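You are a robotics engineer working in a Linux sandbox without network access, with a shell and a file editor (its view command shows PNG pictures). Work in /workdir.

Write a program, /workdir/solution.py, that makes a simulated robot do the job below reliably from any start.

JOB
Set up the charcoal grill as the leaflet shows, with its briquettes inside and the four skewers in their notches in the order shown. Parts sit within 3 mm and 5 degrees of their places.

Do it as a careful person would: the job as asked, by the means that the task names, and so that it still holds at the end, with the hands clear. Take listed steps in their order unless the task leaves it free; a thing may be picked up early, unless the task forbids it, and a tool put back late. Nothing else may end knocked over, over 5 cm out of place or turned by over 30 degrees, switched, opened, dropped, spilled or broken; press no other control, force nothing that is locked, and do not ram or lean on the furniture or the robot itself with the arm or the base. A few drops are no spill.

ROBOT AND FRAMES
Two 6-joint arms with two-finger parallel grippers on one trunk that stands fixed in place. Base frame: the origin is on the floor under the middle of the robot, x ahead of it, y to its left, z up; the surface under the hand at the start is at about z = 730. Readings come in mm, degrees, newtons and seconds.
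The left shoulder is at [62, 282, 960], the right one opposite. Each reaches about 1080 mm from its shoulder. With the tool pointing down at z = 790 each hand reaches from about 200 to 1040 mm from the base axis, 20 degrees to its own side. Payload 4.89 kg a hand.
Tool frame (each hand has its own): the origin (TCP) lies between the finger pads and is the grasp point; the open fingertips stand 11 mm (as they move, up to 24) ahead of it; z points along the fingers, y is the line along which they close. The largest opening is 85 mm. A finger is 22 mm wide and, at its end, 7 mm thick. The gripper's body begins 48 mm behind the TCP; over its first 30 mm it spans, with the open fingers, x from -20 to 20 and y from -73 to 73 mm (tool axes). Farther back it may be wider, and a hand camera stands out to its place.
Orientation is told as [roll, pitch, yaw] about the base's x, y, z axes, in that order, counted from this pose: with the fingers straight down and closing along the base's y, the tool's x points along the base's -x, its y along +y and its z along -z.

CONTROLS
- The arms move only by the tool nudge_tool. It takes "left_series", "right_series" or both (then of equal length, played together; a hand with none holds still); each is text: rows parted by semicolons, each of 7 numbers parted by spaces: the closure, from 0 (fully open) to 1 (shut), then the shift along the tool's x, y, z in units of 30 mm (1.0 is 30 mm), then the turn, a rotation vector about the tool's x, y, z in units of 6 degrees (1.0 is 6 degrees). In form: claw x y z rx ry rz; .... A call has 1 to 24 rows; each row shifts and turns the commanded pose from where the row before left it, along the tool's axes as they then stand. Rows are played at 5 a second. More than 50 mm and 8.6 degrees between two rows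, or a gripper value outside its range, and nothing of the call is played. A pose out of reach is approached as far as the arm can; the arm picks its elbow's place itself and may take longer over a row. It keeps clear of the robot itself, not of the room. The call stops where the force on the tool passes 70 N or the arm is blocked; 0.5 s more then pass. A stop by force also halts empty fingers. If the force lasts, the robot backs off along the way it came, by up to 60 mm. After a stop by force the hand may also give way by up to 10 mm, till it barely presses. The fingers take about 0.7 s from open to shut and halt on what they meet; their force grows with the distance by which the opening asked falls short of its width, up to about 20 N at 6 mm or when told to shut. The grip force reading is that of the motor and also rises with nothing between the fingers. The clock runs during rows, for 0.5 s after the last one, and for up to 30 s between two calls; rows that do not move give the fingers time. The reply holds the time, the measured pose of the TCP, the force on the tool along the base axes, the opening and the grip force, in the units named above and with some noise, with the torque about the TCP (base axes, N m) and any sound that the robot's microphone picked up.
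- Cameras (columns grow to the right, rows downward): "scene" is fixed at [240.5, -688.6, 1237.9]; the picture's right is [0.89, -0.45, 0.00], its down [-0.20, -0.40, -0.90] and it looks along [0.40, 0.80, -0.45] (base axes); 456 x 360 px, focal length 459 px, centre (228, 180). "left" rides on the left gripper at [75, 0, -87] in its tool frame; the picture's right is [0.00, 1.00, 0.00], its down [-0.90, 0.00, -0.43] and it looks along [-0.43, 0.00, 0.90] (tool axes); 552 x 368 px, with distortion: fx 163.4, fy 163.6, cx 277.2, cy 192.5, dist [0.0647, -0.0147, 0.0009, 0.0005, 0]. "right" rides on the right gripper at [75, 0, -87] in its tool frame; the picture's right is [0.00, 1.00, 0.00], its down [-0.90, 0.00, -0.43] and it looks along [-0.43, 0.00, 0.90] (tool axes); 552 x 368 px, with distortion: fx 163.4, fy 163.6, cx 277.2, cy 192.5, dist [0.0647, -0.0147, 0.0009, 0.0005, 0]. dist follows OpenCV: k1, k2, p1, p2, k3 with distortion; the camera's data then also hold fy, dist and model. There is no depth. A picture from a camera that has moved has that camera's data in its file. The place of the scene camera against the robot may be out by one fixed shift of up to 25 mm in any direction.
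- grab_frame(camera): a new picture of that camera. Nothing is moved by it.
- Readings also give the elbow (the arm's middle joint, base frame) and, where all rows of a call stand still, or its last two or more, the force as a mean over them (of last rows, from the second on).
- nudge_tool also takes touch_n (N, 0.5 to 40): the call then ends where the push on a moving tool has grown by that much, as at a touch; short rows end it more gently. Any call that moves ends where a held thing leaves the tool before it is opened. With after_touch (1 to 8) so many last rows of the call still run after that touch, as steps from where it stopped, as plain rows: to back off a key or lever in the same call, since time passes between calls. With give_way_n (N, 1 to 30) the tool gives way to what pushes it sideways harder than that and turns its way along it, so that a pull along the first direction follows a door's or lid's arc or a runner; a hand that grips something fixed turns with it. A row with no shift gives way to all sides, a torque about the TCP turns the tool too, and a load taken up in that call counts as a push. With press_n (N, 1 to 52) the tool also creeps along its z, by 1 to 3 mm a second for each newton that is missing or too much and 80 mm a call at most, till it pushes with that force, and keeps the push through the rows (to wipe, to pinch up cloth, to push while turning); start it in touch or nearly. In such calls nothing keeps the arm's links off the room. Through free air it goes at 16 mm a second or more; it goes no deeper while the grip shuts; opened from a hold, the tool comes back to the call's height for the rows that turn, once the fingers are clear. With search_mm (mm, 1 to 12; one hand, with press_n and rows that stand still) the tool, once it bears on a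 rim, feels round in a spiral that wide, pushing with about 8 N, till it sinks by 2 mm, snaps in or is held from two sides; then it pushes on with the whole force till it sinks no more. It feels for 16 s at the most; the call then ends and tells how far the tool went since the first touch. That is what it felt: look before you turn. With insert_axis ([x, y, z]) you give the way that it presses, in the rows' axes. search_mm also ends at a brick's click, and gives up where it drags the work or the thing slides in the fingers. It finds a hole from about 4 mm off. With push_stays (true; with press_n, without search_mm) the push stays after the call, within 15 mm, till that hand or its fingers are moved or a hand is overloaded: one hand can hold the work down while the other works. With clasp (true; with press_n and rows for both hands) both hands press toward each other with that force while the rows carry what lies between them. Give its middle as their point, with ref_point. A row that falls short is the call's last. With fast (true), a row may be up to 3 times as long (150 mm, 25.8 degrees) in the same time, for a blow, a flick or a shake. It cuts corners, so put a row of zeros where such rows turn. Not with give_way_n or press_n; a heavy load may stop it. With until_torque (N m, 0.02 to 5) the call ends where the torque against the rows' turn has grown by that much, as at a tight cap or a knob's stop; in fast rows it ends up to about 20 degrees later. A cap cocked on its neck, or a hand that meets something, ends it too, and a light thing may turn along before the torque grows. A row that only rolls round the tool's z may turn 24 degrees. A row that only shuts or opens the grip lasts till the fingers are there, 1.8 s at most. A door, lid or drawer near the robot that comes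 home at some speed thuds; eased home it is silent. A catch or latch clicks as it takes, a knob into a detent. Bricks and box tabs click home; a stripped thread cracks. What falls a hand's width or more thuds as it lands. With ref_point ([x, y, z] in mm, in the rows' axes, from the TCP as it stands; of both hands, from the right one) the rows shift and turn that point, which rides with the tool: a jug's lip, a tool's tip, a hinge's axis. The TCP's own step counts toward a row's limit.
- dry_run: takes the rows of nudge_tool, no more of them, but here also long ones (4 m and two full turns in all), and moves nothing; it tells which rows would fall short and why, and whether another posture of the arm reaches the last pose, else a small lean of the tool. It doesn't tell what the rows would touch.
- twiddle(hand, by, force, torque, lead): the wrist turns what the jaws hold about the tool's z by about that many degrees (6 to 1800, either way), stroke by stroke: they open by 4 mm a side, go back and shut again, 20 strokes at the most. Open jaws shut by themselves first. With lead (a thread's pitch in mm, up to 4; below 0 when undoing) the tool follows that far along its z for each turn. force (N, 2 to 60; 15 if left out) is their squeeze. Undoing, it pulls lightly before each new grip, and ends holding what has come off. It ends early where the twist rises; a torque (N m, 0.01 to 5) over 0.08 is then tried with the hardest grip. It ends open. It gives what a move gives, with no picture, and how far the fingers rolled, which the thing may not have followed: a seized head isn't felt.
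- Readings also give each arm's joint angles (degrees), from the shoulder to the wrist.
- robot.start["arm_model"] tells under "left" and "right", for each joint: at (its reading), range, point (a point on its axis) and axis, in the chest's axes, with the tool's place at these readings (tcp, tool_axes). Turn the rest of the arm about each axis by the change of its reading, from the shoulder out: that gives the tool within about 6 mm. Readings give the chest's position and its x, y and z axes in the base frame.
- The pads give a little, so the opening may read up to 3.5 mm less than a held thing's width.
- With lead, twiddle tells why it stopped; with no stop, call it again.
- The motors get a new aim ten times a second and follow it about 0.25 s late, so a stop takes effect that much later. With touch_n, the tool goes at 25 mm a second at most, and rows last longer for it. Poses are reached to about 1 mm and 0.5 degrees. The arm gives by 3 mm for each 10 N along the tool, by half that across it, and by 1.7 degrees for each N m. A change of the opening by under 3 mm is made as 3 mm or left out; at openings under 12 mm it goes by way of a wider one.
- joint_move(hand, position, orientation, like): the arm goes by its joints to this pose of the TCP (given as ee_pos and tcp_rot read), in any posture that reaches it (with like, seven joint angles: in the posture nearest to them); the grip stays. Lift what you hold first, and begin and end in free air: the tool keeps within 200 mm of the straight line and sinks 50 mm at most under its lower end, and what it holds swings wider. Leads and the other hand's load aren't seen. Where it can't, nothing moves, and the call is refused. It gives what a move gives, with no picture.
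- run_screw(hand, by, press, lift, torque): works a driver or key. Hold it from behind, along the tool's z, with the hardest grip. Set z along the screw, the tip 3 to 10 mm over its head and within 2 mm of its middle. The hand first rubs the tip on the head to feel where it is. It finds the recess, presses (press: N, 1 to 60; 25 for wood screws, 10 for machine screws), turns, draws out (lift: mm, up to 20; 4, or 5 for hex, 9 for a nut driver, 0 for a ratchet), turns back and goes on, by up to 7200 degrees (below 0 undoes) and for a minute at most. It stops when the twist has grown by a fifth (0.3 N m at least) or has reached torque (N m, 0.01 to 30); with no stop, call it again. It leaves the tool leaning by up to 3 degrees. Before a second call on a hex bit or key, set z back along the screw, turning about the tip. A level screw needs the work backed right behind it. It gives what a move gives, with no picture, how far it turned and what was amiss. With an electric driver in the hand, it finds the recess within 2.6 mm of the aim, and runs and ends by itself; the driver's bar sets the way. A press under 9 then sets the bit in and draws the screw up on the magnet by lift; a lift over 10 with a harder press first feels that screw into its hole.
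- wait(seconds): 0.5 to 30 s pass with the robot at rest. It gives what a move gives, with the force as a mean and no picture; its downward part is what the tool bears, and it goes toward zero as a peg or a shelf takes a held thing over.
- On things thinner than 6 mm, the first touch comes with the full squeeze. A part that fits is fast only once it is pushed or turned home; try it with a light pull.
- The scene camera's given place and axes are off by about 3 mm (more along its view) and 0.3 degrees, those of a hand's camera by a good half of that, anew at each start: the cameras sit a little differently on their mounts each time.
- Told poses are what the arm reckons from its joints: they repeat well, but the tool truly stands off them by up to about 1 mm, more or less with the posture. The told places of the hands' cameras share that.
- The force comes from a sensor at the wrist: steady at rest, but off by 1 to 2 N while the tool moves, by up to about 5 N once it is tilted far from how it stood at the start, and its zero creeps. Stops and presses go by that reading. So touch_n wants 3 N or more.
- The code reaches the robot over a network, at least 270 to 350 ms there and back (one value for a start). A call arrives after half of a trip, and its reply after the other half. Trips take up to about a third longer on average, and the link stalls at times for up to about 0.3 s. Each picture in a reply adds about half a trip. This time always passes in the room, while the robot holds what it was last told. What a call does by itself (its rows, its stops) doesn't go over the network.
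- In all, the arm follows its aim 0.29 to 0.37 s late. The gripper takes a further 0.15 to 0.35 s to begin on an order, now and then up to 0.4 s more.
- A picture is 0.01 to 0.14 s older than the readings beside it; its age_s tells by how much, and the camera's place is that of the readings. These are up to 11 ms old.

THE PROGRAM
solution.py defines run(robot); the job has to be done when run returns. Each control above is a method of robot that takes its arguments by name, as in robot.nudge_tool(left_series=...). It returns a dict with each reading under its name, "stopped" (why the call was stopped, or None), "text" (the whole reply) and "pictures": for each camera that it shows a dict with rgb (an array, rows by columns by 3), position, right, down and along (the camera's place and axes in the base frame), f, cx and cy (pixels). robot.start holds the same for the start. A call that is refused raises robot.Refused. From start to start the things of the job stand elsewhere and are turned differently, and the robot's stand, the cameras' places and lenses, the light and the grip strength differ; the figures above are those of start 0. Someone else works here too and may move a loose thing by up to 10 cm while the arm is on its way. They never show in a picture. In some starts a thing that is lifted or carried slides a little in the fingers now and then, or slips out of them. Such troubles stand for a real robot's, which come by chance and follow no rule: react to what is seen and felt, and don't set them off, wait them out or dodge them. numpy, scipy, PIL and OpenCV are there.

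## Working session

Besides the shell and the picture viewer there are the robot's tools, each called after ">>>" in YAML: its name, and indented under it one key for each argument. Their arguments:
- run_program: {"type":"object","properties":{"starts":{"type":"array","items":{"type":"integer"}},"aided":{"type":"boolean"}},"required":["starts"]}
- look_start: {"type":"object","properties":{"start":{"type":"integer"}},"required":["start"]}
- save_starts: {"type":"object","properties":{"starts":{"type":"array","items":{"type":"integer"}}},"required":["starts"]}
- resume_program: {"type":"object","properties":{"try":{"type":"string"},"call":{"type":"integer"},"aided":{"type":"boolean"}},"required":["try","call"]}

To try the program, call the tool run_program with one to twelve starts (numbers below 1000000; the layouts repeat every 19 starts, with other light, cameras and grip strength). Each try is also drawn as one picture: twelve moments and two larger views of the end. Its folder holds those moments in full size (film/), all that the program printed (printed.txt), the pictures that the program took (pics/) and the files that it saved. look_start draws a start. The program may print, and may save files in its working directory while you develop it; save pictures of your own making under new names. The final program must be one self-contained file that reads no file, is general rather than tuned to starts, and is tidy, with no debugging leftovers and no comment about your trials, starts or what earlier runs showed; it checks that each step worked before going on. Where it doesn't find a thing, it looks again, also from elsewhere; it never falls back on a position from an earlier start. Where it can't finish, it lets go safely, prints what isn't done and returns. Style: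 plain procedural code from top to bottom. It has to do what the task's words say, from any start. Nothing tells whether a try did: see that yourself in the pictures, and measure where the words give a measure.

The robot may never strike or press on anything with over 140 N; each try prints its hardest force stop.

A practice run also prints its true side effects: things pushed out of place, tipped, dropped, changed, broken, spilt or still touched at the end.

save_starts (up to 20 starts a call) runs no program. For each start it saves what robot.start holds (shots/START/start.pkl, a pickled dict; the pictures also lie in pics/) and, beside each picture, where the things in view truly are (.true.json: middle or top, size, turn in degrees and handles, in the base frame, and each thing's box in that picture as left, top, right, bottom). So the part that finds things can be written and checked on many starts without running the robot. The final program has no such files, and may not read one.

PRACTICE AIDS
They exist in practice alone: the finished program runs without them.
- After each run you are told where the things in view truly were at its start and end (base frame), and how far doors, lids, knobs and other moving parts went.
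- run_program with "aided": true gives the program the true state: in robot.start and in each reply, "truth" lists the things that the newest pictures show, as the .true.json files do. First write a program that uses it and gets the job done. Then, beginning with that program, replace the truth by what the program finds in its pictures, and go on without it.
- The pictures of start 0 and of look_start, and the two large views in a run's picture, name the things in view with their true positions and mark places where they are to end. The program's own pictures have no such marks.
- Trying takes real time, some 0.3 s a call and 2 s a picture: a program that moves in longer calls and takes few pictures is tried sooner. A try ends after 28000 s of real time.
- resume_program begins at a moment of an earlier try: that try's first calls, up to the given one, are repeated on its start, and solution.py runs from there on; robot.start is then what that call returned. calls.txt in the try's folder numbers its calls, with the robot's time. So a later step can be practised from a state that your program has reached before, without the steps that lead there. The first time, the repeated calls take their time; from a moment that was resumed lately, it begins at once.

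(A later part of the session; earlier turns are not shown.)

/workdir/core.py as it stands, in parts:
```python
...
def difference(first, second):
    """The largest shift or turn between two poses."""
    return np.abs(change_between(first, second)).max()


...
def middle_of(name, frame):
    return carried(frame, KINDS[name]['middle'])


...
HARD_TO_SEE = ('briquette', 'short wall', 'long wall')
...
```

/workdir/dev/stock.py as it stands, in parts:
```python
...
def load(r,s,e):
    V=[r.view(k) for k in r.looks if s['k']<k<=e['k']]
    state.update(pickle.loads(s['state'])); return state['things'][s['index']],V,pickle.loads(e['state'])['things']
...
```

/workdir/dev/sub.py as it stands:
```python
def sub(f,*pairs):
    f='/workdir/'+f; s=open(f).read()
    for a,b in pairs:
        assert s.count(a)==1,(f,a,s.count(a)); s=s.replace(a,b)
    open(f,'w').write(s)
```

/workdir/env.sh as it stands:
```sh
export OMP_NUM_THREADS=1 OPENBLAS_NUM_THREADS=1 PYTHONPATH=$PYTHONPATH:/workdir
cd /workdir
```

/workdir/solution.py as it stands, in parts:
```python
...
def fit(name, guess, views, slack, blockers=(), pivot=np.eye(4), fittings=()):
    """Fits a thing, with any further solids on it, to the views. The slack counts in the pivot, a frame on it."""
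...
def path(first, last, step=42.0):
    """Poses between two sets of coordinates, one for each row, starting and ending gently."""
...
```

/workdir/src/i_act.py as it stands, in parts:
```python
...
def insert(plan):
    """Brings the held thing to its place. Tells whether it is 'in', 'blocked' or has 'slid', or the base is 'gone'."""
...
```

```bash
cd /workdir && . ./env.sh && cat > tmp/an.py <<'E'
from dev.rl import *
R=pickle.load(open('tmp/hh1.pkl','rb'))+pickle.load(open('tmp/hh2.pkl','rb'))
for n in HARD_TO_SEE:
    S=[r for r in R if r['name']==n and r['tilt']<45 and r['w']!=27 and np.abs(r['err'][:2]).max()<6]
    ok=[r for r in S if abs(r['err'][2])<2.4]; bad=[r for r in S if r['err'][2]<-4.5]
    print(n,len(S),len(ok),len(bad))
    for key in ('wide','mid','tight'):
      print('  ',key,end=' ')
      for m in (.1,.15,.2):
        for dd in (3.5,4.5):
          al=lambda r:r[key][1]>max(r['near'][1]+m,.5) and difference(r['near'][0],r[key][0])>dd
          print('| %.2f %.1f: %d %d'%(m,dd,sum(map(al,ok)),sum(map(al,bad))),end=' ')
      e=[(middle_of(n,r[key][0])-middle_of(n,r['taken']))@r['down']+r['err'][2] for r in bad]
      print('zerr',np.percentile(np.abs(e),[50,90,100]).round(1))
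E
sleep 500; ls tmp/hh*.pkl && python tmp/an.py
```

```text
tmp/hh1.pkl
tmp/hh2.pkl
briquette 960 924 13
   wide | 0.10 3.5: 55 13 | 0.10 4.5: 44 12 | 0.15 3.5: 40 13 | 0.15 4.5: 29 12 | 0.20 3.5: 29 13 | 0.20 4.5: 22 12 zerr [0.4 3.2 4. ]
   mid | 0.10 3.5: 37 13 | 0.10 4.5: 21 11 | 0.15 3.5: 27 13 | 0.15 4.5: 13 11 | 0.20 3.5: 18 13 | 0.20 4.5: 8 11 zerr [1.1 3.4 4.2]
   tight | 0.10 3.5: 23 13 | 0.10 4.5: 13 12 | 0.15 3.5: 16 13 | 0.15 4.5: 8 12 | 0.20 3.5: 12 13 | 0.20 4.5: 5 12 zerr [0.7 3.2 4.3]
short wall 460 435 15
   wide | 0.10 3.5: 15 15 | 0.10 4.5: 11 15 | 0.15 3.5: 6 15 | 0.15 4.5: 3 15 | 0.20 3.5: 2 14 | 0.20 4.5: 0 14 zerr [1.4 2.3 2.5]
   mid | 0.10 3.5: 12 15 | 0.10 4.5: 9 15 | 0.15 3.5: 4 15 | 0.15 4.5: 2 15 | 0.20 3.5: 2 14 | 0.20 4.5: 1 14 zerr [1.6 2.3 2.5]
   tight | 0.10 3.5: 4 15 | 0.10 4.5: 3 15 | 0.15 3.5: 2 14 | 0.15 4.5: 1 14 | 0.20 3.5: 2 14 | 0.20 4.5: 1 14 zerr [1.4 2.1 2.4]
long wall 446 423 10
   wide | 0.10 3.5: 33 10 | 0.10 4.5: 19 10 | 0.15 3.5: 16 9 | 0.15 4.5: 8 9 | 0.20 3.5: 4 9 | 0.20 4.5: 3 9 zerr [1.1 2.6 3.4]
   mid | 0.10 3.5: 29 10 | 0.10 4.5: 21 10 | 0.15 3.5: 12 9 | 0.15 4.5: 7 9 | 0.20 3.5: 3 9 | 0.20 4.5: 3 9 zerr [1.6 3.4 4. ]
   tight | 0.10 3.5: 24 10 | 0.10 4.5: 18 10 | 0.15 3.5: 9 9 | 0.15 4.5: 5 9 | 0.20 3.5: 2 9 | 0.20 4.5: 1 9 zerr [1.5 4.7 4.8]
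```

```bash
cd /workdir && . ./env.sh && cat build.sh && cat src/i_act.py
```

```text
#!/bin/sh
cd /workdir; cat src/[a-y]_*.py > core.py
if [ "$1" = final ]; then cp core.py solution.py; else cat core.py dev/harness.py > solution.py; fi
python -c "import ast;ast.parse(open('/workdir/solution.py').read())"; wc -l core.py


# ---------------------------------------------------------------- taking and placing

HARD_TO_SEE = ('briquette', 'short wall', 'long wall')
NUDGES = [(0, 0), (0, 0), (1.3, 0), (-1.3, 0), (0, 1.3), (0, -1.3)]


def withdraw(hand, load=()):
    start = state['aim'][hand]
    move(hand, drawn_back(start, 28), 9, still=0)
    above = travel_pose(state['aim'][hand], width(hand), load)
    if above[2, 3] > state['aim'][hand][2, 3]:
        move(hand, above, 25)


def close_on(plan):
    """Shuts the fingers on the thing; True if they hold it. They follow food that turns between them, step by step."""
    hand = plan['hand']
    set_opening(hand, plan['squeeze'])
    while plan['squeeze'] > 8 and width(hand) < plan['squeeze'] + 2.2:
        plan.update(across=width(hand), squeeze=plan['squeeze'] - 3.2)
        set_opening(hand, plan['squeeze'])
    return holding(plan)


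def pick_up(plan):
    """Takes the thing and lifts it. False if it wasn't where the plan had it, or didn't come."""
    hand, thing, planned = plan['hand'], plan['thing'], plan['thing']['pose']
    take_turn(hand)
    state['opening'][hand] = plan['opening']
    travel(hand, travel_pose(drawn_back(planned @ plan['take'], 30), plan['opening']))
    above = max(top_of(thing) + 22 - (planned @ plan['flip'] @ plan['pinch'])[2, 3], 25)
    for stage in range(2):
        if not sight(thing, look(hand)):
            take_stock(thing)
            return False
        if difference(planned, thing['pose']) > 6:
            return False
        hold = thing['pose'] @ plan['take']
        move(hand, drawn_back(hold, above), 25, still=2 - stage)
    descent = [drawn_back(hold, height) for height in np.linspace(above, 0, int(above / 4) + 2)[1:]]
    if play(hand, descent, touch_n=6) or not close_on(plan):
        thing['failed grips'].append(plan['take'])
        set_opening(hand, plan['opening'])
        withdraw(hand)
        take_stock(thing)
        return False
    plan['held'] = plan['taken'] = inverse(plan['hold'])
    plan['origin'], state['held'] = thing['pose'] @ plan['flip'], plan
    withdraw(hand, plan['load'])
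    return True


def sight_in_hand(plan, view):
    """Measures how the thing sits in the fingers. False if it has slid and shows too little to tell just where to."""
    thing, own, down = plan['thing'], [dict(view, camera=view['mount'])], -view['where'][2, :3]
    name = thing['name']
    near, near_edges = fit(name, plan['taken'], own, (0.5, 0.2, 0.4, 0.2, 0.3, 0.2), pivot=plan['pinch'])
    sunk = [pose(*depth * down) @ plan['taken'] for depth in (0, 7, 15, 23)]
    far, far_edges = max((fit(name, guess, own, (5, 0.3, 4, 0.3, 4, 0.3), pivot=plan['pinch']) for guess in sunk),
                         key=lambda result: result[1])
    slid = far_edges > max(near_edges + 0.15, 0.5)
    plan['held'] = far if slid and name not in HARD_TO_SEE else near
    thing['pose'] = view['where'] @ plan['held']
    return not slid or difference(plan['held'], far) < 4.5 or thing['tries'] > 5


def way_in(name):
    """The legs by which a part goes in: steps (x, y, z, pitch, roll) against its place, and whether a touch ends them.

    A wall dips one end between its guides first, and the pan one corner; that is slid home before the part is levelled.
    """
    entry = PLACES[name][1]
    if name == 'pan':
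        return [([(-2.5, -2.5, 14, 1.5, -3), (-2.5, -2.5, 5.6, 1.5, -3)], True), ([(1.4, 1.4, 5.6, 1.5, -3)], False),
                ([(1.2, 1.2, 2.2, 0, 0), (0.4, 0.4, 1.8, 0, 0)], False), ([(0.4, 0.4, -3, 0, 0)], True)]
    steps = [(0, 0, entry + 5, 0, 0), (0, 0, max(entry - 6, 3.5), 0, 0)]
    if 'wall' in name:
        dip = np.degrees(4 / KINDS[name]['corners'][:, 0].max())
        steps = [(-2.2, 0, entry + 9, dip, 0), (-2.2, 0, entry - 0.5, dip, 0), (0.8, 0, entry - 0.5, dip, 0),
                 (0.8, 0, entry - 5, 0, 0), (0, 0, entry - 12, 0, 0)]
    return [(steps + [(0, 0, 3, 0, 0), (0, 0, -3, 0, 0)], True)]


def let_go(plan):
    hand = plan['hand']
    settle(plan['thing'], read_pose(hand) @ plan['held'], anew=True)
    state['held'] = None
    set_opening(hand, plan['release'])
    withdraw(hand)


def set_down(plan, where):
    """Lowers the held thing until it stands at a pose outside the grill, and lets go."""
    hand, goal = plan['hand'], where @ inverse(plan['held'])
    travel(hand, travel_pose(goal, plan['across'], plan['load']), plan['load'])
    move(hand, raised(goal, -4), 5, still=0, touch_n=6)
    let_go(plan)
    settle(plan['thing'], where, anew=True)
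    plan['thing']['fallen'] = tilt_of(where) > 5 or where is plan['origin'] and plan['thing']['fallen']
    if tilt_of(where) > 5 or 'wall' in plan['thing']['name']:
        take_stock(plan['thing'])


def put_aside(plan):
    """Puts the held thing back, or on the bare table if it had fallen."""
    aside = plan['thing']['fallen'] and plan_relay(plan['thing'], [plan], way_stations(plan['thing']['name']))
    set_down(plan, aside['target'] if aside else plan['origin'])


def insert(plan):
    """Brings the held thing to its place. Tells whether it is 'in', 'blocked' or has 'slid', or the base is 'gone'."""
    hand, thing, base = plan['hand'], plan['thing'], the('base')
    legs, (_, entry, near_enough) = way_in(thing['name']), PLACES[thing['name']]
    first = legs[0][0][0]

    def goal(x, y, z, pitch, roll):
        nudge = pose(*NUDGES[thing['misses'] % len(NUDGES)])
        return base['pose'] @ plan['place'] @ nudge @ pose(x, y, z, 0, pitch, roll) @ inverse(plan['held'])

    travel(hand, travel_pose(goal(*first), plan['across'], plan['load']), plan['load'])
    for _ in range(2):
        for stage in range(2):
            view = look(hand)
            if not sight_in_hand(plan, view):
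                return 'slid'
            if not sight_base([view]) and stage:
                return 'gone'
            start = goal(*first)
            move(hand, raised(start, max(state['aim'][hand][2, 3] - start[2, 3], 0)), still=1)
            if state['aim'][hand][2, 3] > start[2, 3] + 6 and move(hand, start, 6.5, touch_n=6):
                return 'blocked'
        last = np.array(first)
        for steps, gently in legs:
            frames = []
            for step in np.array(steps):
                pace = 4.5 if step[2] >= 3 and last[2] < entry - 5.5 else 1.5
                rows = np.linspace(last, step, int(np.linalg.norm(step - last) / pace) + 2)[1:]
                frames += [goal(*row) for row in rows]
                last = step
            if play(hand, frames, still=0, **{'touch_n': 5 + 2 * min(thing['misses'], 3)} if gently else {}):
                break
        if read_pose(hand)[2, 3] - goal(0, 0, 0, 0, 0)[2, 3] < near_enough:
            let_go(plan)
            return 'in'
        thing['misses'] += 1
        move(hand, raised(state['aim'][hand], start[2, 3] + 4 - state['aim'][hand][2, 3]), 8)
    return 'blocked'


def confirm(plan):
    """Notes the thing as fitted if it shows in its place, and takes stock if not. A wall is seen from both sides."""
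    hand, thing, above = plan['hand'], plan['thing'], state['aim'][plan['hand']]
    views = [look_from(hand, travel_pose(above @ pose(y=side), width(hand))) for side in (-60, 60)
             if 'wall' in thing['name']] or [look(hand)]
    sight_base(views, (3, 3, 0.7, 0.3, 0.3, 2))
    seat = the('base')['pose'] @ plan['place']
    frame, edges, _ = judge(thing['name'], seat, views, others_than(thing), (4, 4, 2, 2, 2, 4))
    if edges > 0.55 and difference(seat, frame) < 4.8:
        thing.update(place=plan['place'], pose=seat)
    else:
        take_stock(thing)


def drag(plan):
    hand, thing = plan['hand'], plan['thing']
    take_turn(hand)
    set_opening(hand, 0)
    travel(hand, travel_pose(plan['touch'], 0))
    if move(hand, raised(plan['touch'], -12), 5, still=0, touch_n=5):
        move(hand, plan['pull'] @ state['aim'][hand], 7, press_n=9)
        state['aim'][hand], thing['pose'] = read_pose(hand), plan['pull'] @ thing['pose']
    withdraw(hand)
    take_stock(thing)


def carry_out(plan):
    hand, thing = plan['hand'], plan['thing']
    if not pick_up(plan):
        return
    steady = sight_in_hand(plan, look(hand))
    if plan['place'] is None:
        set_down(plan, plan['target'])
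        return
    outcome = insert(plan) if steady else 'slid'
    if outcome == 'in':
        confirm(plan)
        return
    put_aside(plan)
    if outcome == 'gone' or outcome == 'blocked' and thing['misses'] != 2:
        take_stock(the('base'))


STEPS = ['pan', 'grate', 'briquette', 'short wall', 'long wall', 'rail', *SKEWERS]


def steps_left():
    return [name for name in STEPS if free_places(name)]


def assemble():
    while steps_left():
        plan = next_move(steps_left()[0])
        thing = plan['thing']
        thing['tries'] += 1
        if thing['tries'] > 14:
            raise Trouble('the %s would not go in' % thing['name'])
        try:
            (drag if 'pull' in plan else carry_out)(plan)
        except Slipped:
            let_go(plan)
            thing['failed grips'].append(plan['take'])
            thing.update(fallen=True, pose=raised(thing['pose'], TABLE - thing['pose'][2, 3]))
            take_stock(thing)
        if not steps_left():
            take_stock(the('base'))


def give_up(reason):
    """Lowers what is still held until it rests, lets go, and tells what isn't done."""
    plan = state['held']
    if plan:
        state['held'], frame = None, read_pose(plan['hand'])
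        move(plan['hand'], raised(frame, TABLE - 4 - carried(frame, plan['load'])[:, 2].min()), 5, still=0, touch_n=6)
        let_go(plan)
    print('Stopped: %s. Not in place: %s.' % (reason, ', '.join(steps_left())))


def run(robot):
    state.update(robot=robot, reply=robot.start, things=[], white={}, parked=None, held=None,
                 opening={hand: FULL_OPENING for hand in SIDE}, mount={hand: CAMERA_MOUNT for hand in SIDE})
    state['aim'] = {hand: read_pose(hand) for hand in SIDE}
    state['told mount'] = {hand: inverse(read_pose(hand)) @ told_camera(robot.start['pictures'][hand]) for hand in SIDE}
    try:
        measure_table()
        find_everything()
        base = the('base')
        if base['pose'][1, 0] < 0:
            base['pose'] = base['pose'] @ pose(yaw=180)
        assemble()
        take_turn(state['parked'])
    except (Trouble, robot.Refused) as reason:
        give_up(reason)
```

```bash
cd /workdir && . ./env.sh && cat dev/sub.py && python - <<'E'
import sys
sys.path.insert(0,'dev')
from sub import sub
sub('src/i_act.py',
("""    name = thing['name']
    near, near_edges""","""    name = thing['name']
    slack, margin = ((1, 0.3, 4, 0.3, 0.5, 0.3), 0.2) if name in HARD_TO_SEE else ((5, 0.3, 4, 0.3, 4, 0.3), 0.15)
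    near, near_edges"""),
("""    far, far_edges = max((fit(name, guess, own, (5, 0.3, 4, 0.3, 4, 0.3), pivot=plan['pinch']) for guess in sunk),
                         key=lambda result: result[1])
    slid = far_edges > max(near_edges + 0.15, 0.5)""",
"""    far, far_edges = max((fit(name, guess, own, slack, pivot=plan['pinch']) for guess in sunk), key=lambda got: got[1])
    slid = far_edges > max(near_edges + margin, 0.5)"""))
E
./build.sh final && cp -r src src_v15 && awk 'length>120' solution.py | wc -l && cat src/a_head.py src/b_parts.py
```

```text
def sub(f,*pairs):
    f='/workdir/'+f; s=open(f).read()
    for a,b in pairs:
        assert s.count(a)==1,(f,a,s.count(a)); s=s.replace(a,b)
    open(f,'w').write(s)
1656 core.py
0
"""Sets up the charcoal grill as its leaflet shows.

Lengths are in mm and angles in degrees. Poses are 4 x 4 matrices. A hand's frame has its origin at the TCP, z pointing
from the fingertips to the wrist and y along the closing line. A part's frame lies in the middle of its underside.
"""
from functools import cache
from itertools import product

import cv2
import numpy as np
from scipy.spatial import ConvexHull
from scipy.spatial.transform import Rotation

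TABLE = 730.0
TABLE_DEPTH, TABLE_WIDTH = 714.0, 968.0
SIDE = {'left': 1, 'right': -1}
FULL_OPENING = 85.0

state = {}


class Trouble(Exception):
    """Something that keeps the job from being finished."""


class Slipped(Exception):
    """The held part has left the fingers."""


# ---------------------------------------------------------------- poses and convex solids

def pose(x=0.0, y=0.0, z=0.0, yaw=0.0, pitch=0.0, roll=0.0):
    result = np.eye(4)
    result[:3, :3] = Rotation.from_euler('xyz', [roll, pitch, yaw], degrees=True).as_matrix()
    result[:3, 3] = x, y, z
    return result


def nudged(frame, change):
    """The frame shifted by change[:3] and turned by the rotation vector change[3:], both in its own axes."""
    step = np.eye(4)
    step[:3, :3] = cv2.Rodrigues(np.radians(np.asarray(change[3:], float)))[0]
    step[:3, 3] = change[:3]
    return frame @ step


def change_between(first, second):
    step = inverse(first) @ second
    return np.r_[step[:3, 3], Rotation.from_matrix(step[:3, :3]).as_rotvec(degrees=True)]


def difference(first, second):
    """The largest shift or turn between two poses."""
    return np.abs(change_between(first, second)).max()


def inverse(frame):
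    return np.linalg.inv(frame)


def carried(frame, points):
    return np.asarray(points, float) @ frame[:3, :3].T + frame[:3, 3]


def raised(frame, height):
    return pose(z=height) @ frame


def yaw_of(frame):
    return np.degrees(np.arctan2(frame[1, 0], frame[0, 0]))


def tilt_of(frame):
    return np.degrees(np.arccos(np.clip(frame[2, 2], -1, 1)))


def unit(vectors):
    return vectors / np.maximum(np.linalg.norm(vectors, axis=-1, keepdims=True), 1e-9)


def solid(corners, shade=0):
    """The convex hull of the corners, with its face planes and its edges as (corner, corner, face, face).

    The shade is 1 if it always shows brighter than what lies round it, and -1 if darker.
    """
    corners = np.asarray(corners, float)
    hull = ConvexHull(corners)
    same = (hull.equations[:, :3] @ hull.equations[:, :3].T > 0.99999).argmax(1)
    kept, face = np.unique(same, return_inverse=True)
    edges = [(*np.delete(hull.simplices[i], j), face[i], face[n])
             for i, adjoining in enumerate(hull.neighbors) for j, n in enumerate(adjoining)
             if n > i and face[n] != face[i]]
    return {'corners': corners, 'planes': hull.equations[kept], 'edges': np.array(edges), 'shade': shade}


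def slab(x0, x1, y0, y1, z):
    return [[x, y, z] for x in (x0, x1) for y in (y0, y1)]


def ring(x, y, radius, z, sides=12):
    return [[x + radius * np.cos(a), y + radius * np.sin(a), z] for a in np.arange(sides) * 2 * np.pi / sides]


def box(x0, x1, y0, y1, z0, z1):
    return solid(slab(x0, x1, y0, y1, z0) + slab(x0, x1, y0, y1, z1))


def mirrored(solids, x=False, y=False):
    signs = [[a, b, 1] for a in ((1, -1) if x else (1,)) for b in ((1, -1) if y else (1,))]
    return [solid(each['corners'] * sign, each['shade']) for each in solids for sign in signs]


def placed(frame, solids):
    back = inverse(frame)
    return [dict(each, corners=carried(frame, each['corners']), planes=each['planes'] @ back) for each in solids]


def first_hit(solids, origin, directions):
    """How far each ray, given by a unit vector, goes before it enters one of the solids."""
    nearest = np.full(len(directions), np.inf)
    for each in solids:
        planes, towards = each['planes'], unit(each['corners'] - origin)
        middle = unit(towards.sum(0))
        cone = (towards @ middle).min()
        near = np.flatnonzero(directions @ middle >= (cone if cone > 0 else -1))
        slope = directions[near] @ planes[:, :3].T
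        reach = -(planes[:, :3] @ origin + planes[:, 3]) / np.where(slope == 0, 1e-12, slope)
        enter = np.where(slope < 0, reach, -np.inf).max(1)
        leave = np.where(slope >= 0, reach, np.inf).min(1)
        nearest[near] = np.minimum(nearest[near], np.where((enter < leave) & (enter > 0), enter, np.inf))
    return nearest


def clearance(balls, solids):
    """The least gap between the balls, given as rows of (x, y, z, radius), and the solids."""
    gaps = [((balls[:, :3] @ each['planes'][:, :3].T + each['planes'][:, 3]).max(1) - balls[:, 3]).min()
            for each in solids]
    return min(gaps, default=np.inf)


# ---------------------------------------------------------------- the things on the table

def kind(solids, colour, spread, alike=((0, 0),), lying=((0, 0),), turns=(0, 180), rolls=(0,)):
    """A model. Its colour is (brightness, red over green, green over blue), as logarithms against the table's.

    alike: the (pitch, roll) that leave its looks unchanged; lying: those in which it can lie, the best first;
    turns: the yaws in which it may sit in its place; rolls: those that don't matter, though they change its looks.
    """
    corners = np.vstack([each['corners'] for each in solids])
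    middle = (corners.min(0) + corners.max(0)) / 2
    attitudes = [pose(0, 0, 0, 0, *angles) @ pose(*-middle) for angles in lying]
    flips = [pose(*middle, 0, *angles) @ pose(*-middle) for angles in alike]
    return {'solids': solids, 'corners': corners, 'hull': solid(corners), 'middle': middle, 'colour': np.array(colour),
            'spread': np.array(spread), 'holes': [each for each in solids if each['shade'] < 0],
            'turns': [pose(yaw=turn) for turn in turns], 'rolls': [pose(roll=roll) for roll in rolls],
            'flips': flips, 'symmetries': flips + [pose(*middle, 180) @ pose(*-middle) @ flip for flip in flips],
            'rests': [raised(each, TABLE - carried(each, corners)[:, 2].min()) for each in attitudes]}


def base_solids():
    def cheek(x0, x1, y0, y1, top):
        return solid(slab(x0, x1, y0, y1, 20) + slab(x0, x1, y0, y1, 87.5) + slab(*top, 90.3))

    post = [box(92.8, 108.66, 42.64, 58.53, 20, 90.3),
            solid(ring(100.1, 50, 4, 90.3) + ring(100.1, 50, 4, 102.1) + ring(100.1, 50, 2.83, 103.2)),
            cheek(85.2, 92.8, 55.67, 58.53, (85.2, 92.8, 57.15, 58.53)),
            cheek(85.2, 92.8, 41.65, 44.5, (85.2, 92.8, 41.65, 43.03)),
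            cheek(105.8, 108.66, 35.2, 42.64, (107.28, 108.66, 35.2, 42.64)),
            cheek(91.64, 94.5, 35.2, 42.64, (91.64, 93.02, 35.2, 42.64))]
    return ([box(-118, 118, -68, 68, 14, 20)] + mirrored(post, x=True, y=True)
            + mirrored([box(-70, 70, 39.3, 41.3, 20, 24.6)], y=True)
            + mirrored([box(81.5, 83.5, -28, 28, 20, 24.6)], x=True)
            + mirrored([solid(ring(100, 51, 10, 0, 8) + ring(100, 51, 10, 14, 8))], x=True, y=True))


def pan_solids():
    rim = [(-1.1, 16.9), (-0.6, 17.9), (0.6, 17.9), (1.1, 16.9), (0, 15.8)]
    return ([solid(slab(-75.5, 75.5, -33.5, 33.5, 1.9) + slab(-75, 75, -33, 33, 0), 1)]
            + mirrored([solid([[x, 37 + y, z] for x in (-75, 75) for y, z in rim], 1)], y=True)
            + mirrored([solid([[79 + x, y, z] for y in (-33, 33) for x, z in rim], 1)], x=True))


def grate_solids():
    return (mirrored([box(-79.3, 79.3, 30.7, 37.1, 6.5, 14.9)], y=True)
            + [box(x - 1.35, x + 1.35, -30.7, 30.7, 6.5, 19.9) for x in np.arange(-2.5, 3) * 31.3]
            + [box(-78, 78, y - 1.75, y + 1.75, 6.5, 10.2) for y in (-18, 0, 18)]
            + mirrored([box(67.5, 72.5, 28, 33, 0, 6.5)], x=True, y=True))


def briquette_solids():
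    return [solid([[x, y, 11.7 + z] for x, z, _ in ring(0, 0, 13.5, 0, 6) for y in (-28, 28)])]


def rail_solids():
    teeth = [(x - 18.9, x + 18.9, x - 14.1, x + 14.1) for x in (-44, 0, 44)]
    teeth += [(69.2, 85.8, 74, 81.1), (-85.8, -69.2, -81.1, -74)]
    return ([box(-93.1, 93.1, -6.9, 6.9, 0, 5.8)]
            + mirrored([solid(ring(100, 0, 9.8, 0, 16) + ring(100, 0, 9.8, 5.8, 16))], x=True)
            + mirrored([solid(ring(100, 0, 5, 5.7) + ring(100, 0, 5, 5.85), -1)], x=True)
            + [solid(slab(a, b, -1.9, 1.9, 5.8) + slab(c, d, -1.9, 1.9, 18)) for a, b, c, d in teeth])


def skewer_solids(pieces, pitch, along, across, high, roll=0):
    """A stick along x, its point towards +x, with its food as it hangs. The frame lies on the stick's axis."""
    stick = solid([[x, y, z] for y, z, _ in ring(0, 0, 2, 0, 10) for x in (-85, 78)] + [[85, 0, 0]])
    ball = np.array([[np.sin(a), y, z] for a in np.radians(np.arange(-78, 79, 26))
                     for y, z, _ in ring(0, 0, np.cos(a), 0, 14)])
    piece = carried(pose(roll=roll), ball * [along, across, high])
    return [stick] + [solid(piece + [(i - (pieces - 1) / 2) * pitch, 0, 0]) for i in range(pieces)]


def rack_solids():
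    ribs = [box(-110, 110, 6, 34, 8, 17.5), box(-110, 110, 46, 58, 8, 17.5)]
    return [box(-110, 110, -58, 58, 0, 8)] + mirrored(ribs, y=True)


def tray_solids():
    teeth = [(x - 31, x + 31, x - 21, x + 21) for x in (-62, 0, 62)] + [(93, 111, 103, 111), (-111, -93, -111, -103)]
    comb = [solid(slab(a, b, 56, 64, 25) + slab(c, d, 56, 64, 37)) for a, b, c, d in teeth]
    return [box(-111, 111, -64, 64, 0, 6)] + mirrored([box(-111, 111, 56, 64, 6, 25), *comb], y=True)


DARK, METAL = ((-1.05, 0.01, -0.02), (0.6, 0.1, 0.1)), ((0, 0, -0.02), (9, 0.08, 0.08))
CLAY, PAPER = ((-0.7, 0.52, 0.32), (0.9, 0.1, 0.13)), ((0.35, 0.02, 0.05), (0.3, 0.08, 0.08))
WALL = {'alike': [(0, 0), (0, 180)], 'lying': [(0, 0), (90, 0), (0, 90)]}
SKEWER = {'alike': [(0, roll) for roll in range(0, 360, 2)], 'turns': (0,)}
OBLONG = dict(SKEWER, rolls=range(0, 180, 30))
KINDS = {
    'base': kind(base_solids(), *DARK),
    'pan': kind(pan_solids(), *METAL, lying=[(0, 0), (0, 180)]),
    'grate': kind(grate_solids(), *DARK, lying=[(0, 0), (0, 180)]),
    'briquette': kind(briquette_solids(), (-1.2, 0.01, 0), (0.55, 0.1, 0.1),
                      alike=[(pitch, 0) for pitch in range(0, 360, 60)], lying=[(0, 0), (0, 90)]),
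    'short wall': kind([box(-41.5, 41.5, -5, 5, 0, 70)], *CLAY, **WALL),
    'long wall': kind([box(-91.5, 91.5, -5, 5, 0, 70)], *CLAY, **WALL),
    'rail': kind(rail_solids(), *METAL, lying=[(0, 0), (0, 123), (0, 90)]),
    'tomato': kind(skewer_solids(3, 25.7, 12.9, 14.6, 14.6), (-0.5, 0.95, 0.47), (0.7, 0.28, 0.3), **SKEWER),
    'shallot': kind(skewer_solids(3, 26, 12.8, 12.6, 12.4), (-0.3, 0.5, -0.18), (0.7, 0.15, 0.18), **SKEWER),
    'garlic': kind(skewer_solids(5, 15, 7.2, 12.5, 7.2, 55), (0.2, 0.1, 0.14), (0.55, 0.06, 0.09), **OBLONG),
    'pepper': kind(skewer_solids(6, 12.4, 5.8, 16.8, 5.8, 23), (-0.5, -0.35, 0.8), (0.7, 0.2, 0.3), **OBLONG),
    'rack': kind(rack_solids(), (-0.8, 0.28, 0.3), (0.8, 0.1, 0.14)),
    'tray': kind(tray_solids(), (-0.4, 0.2, 0.4), (0.7, 0.07, 0.16)),
    'leaflet foot': kind([solid(slab(0, 20, -210, 210, 1) + slab(20, 21, -210, 210, 35))], *PAPER),
    'leaflet': kind([solid(slab(0, 200, -210, 210, 0) + slab(147, 155, -210, 210, 267))], *PAPER),
}
WALL_SLOTS = [('short wall', pose(-60, -40, 8)), ('short wall', pose(60, -40, 8)),
              ('long wall', pose(0, 0, 8)), ('long wall', pose(0, 40, 8))]
KINDS['full rack'] = kind(rack_solids() + [placed(slot, KINDS[name]['solids'])[0] for name, slot in WALL_SLOTS],
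                          (-0.7, 0.42, 0.31), (0.9, 0.18, 0.13))
SKEWERS = ('tomato', 'shallot', 'garlic', 'pepper')
HOLDER = {'short wall': 'rack', 'long wall': 'rack', **{name: 'tray' for name in SKEWERS}}
HEIGHT_IN = {'rack': 8.0, 'tray': 28.0, None: 0.0}
COUNTS = {'leaflet foot': 1, 'base': 1, **{name: 1 for name in SKEWERS}, 'tray': 1, 'full rack': 1,
          'grate': 1, 'briquette': 5, 'pan': 1, 'rail': 2}
```

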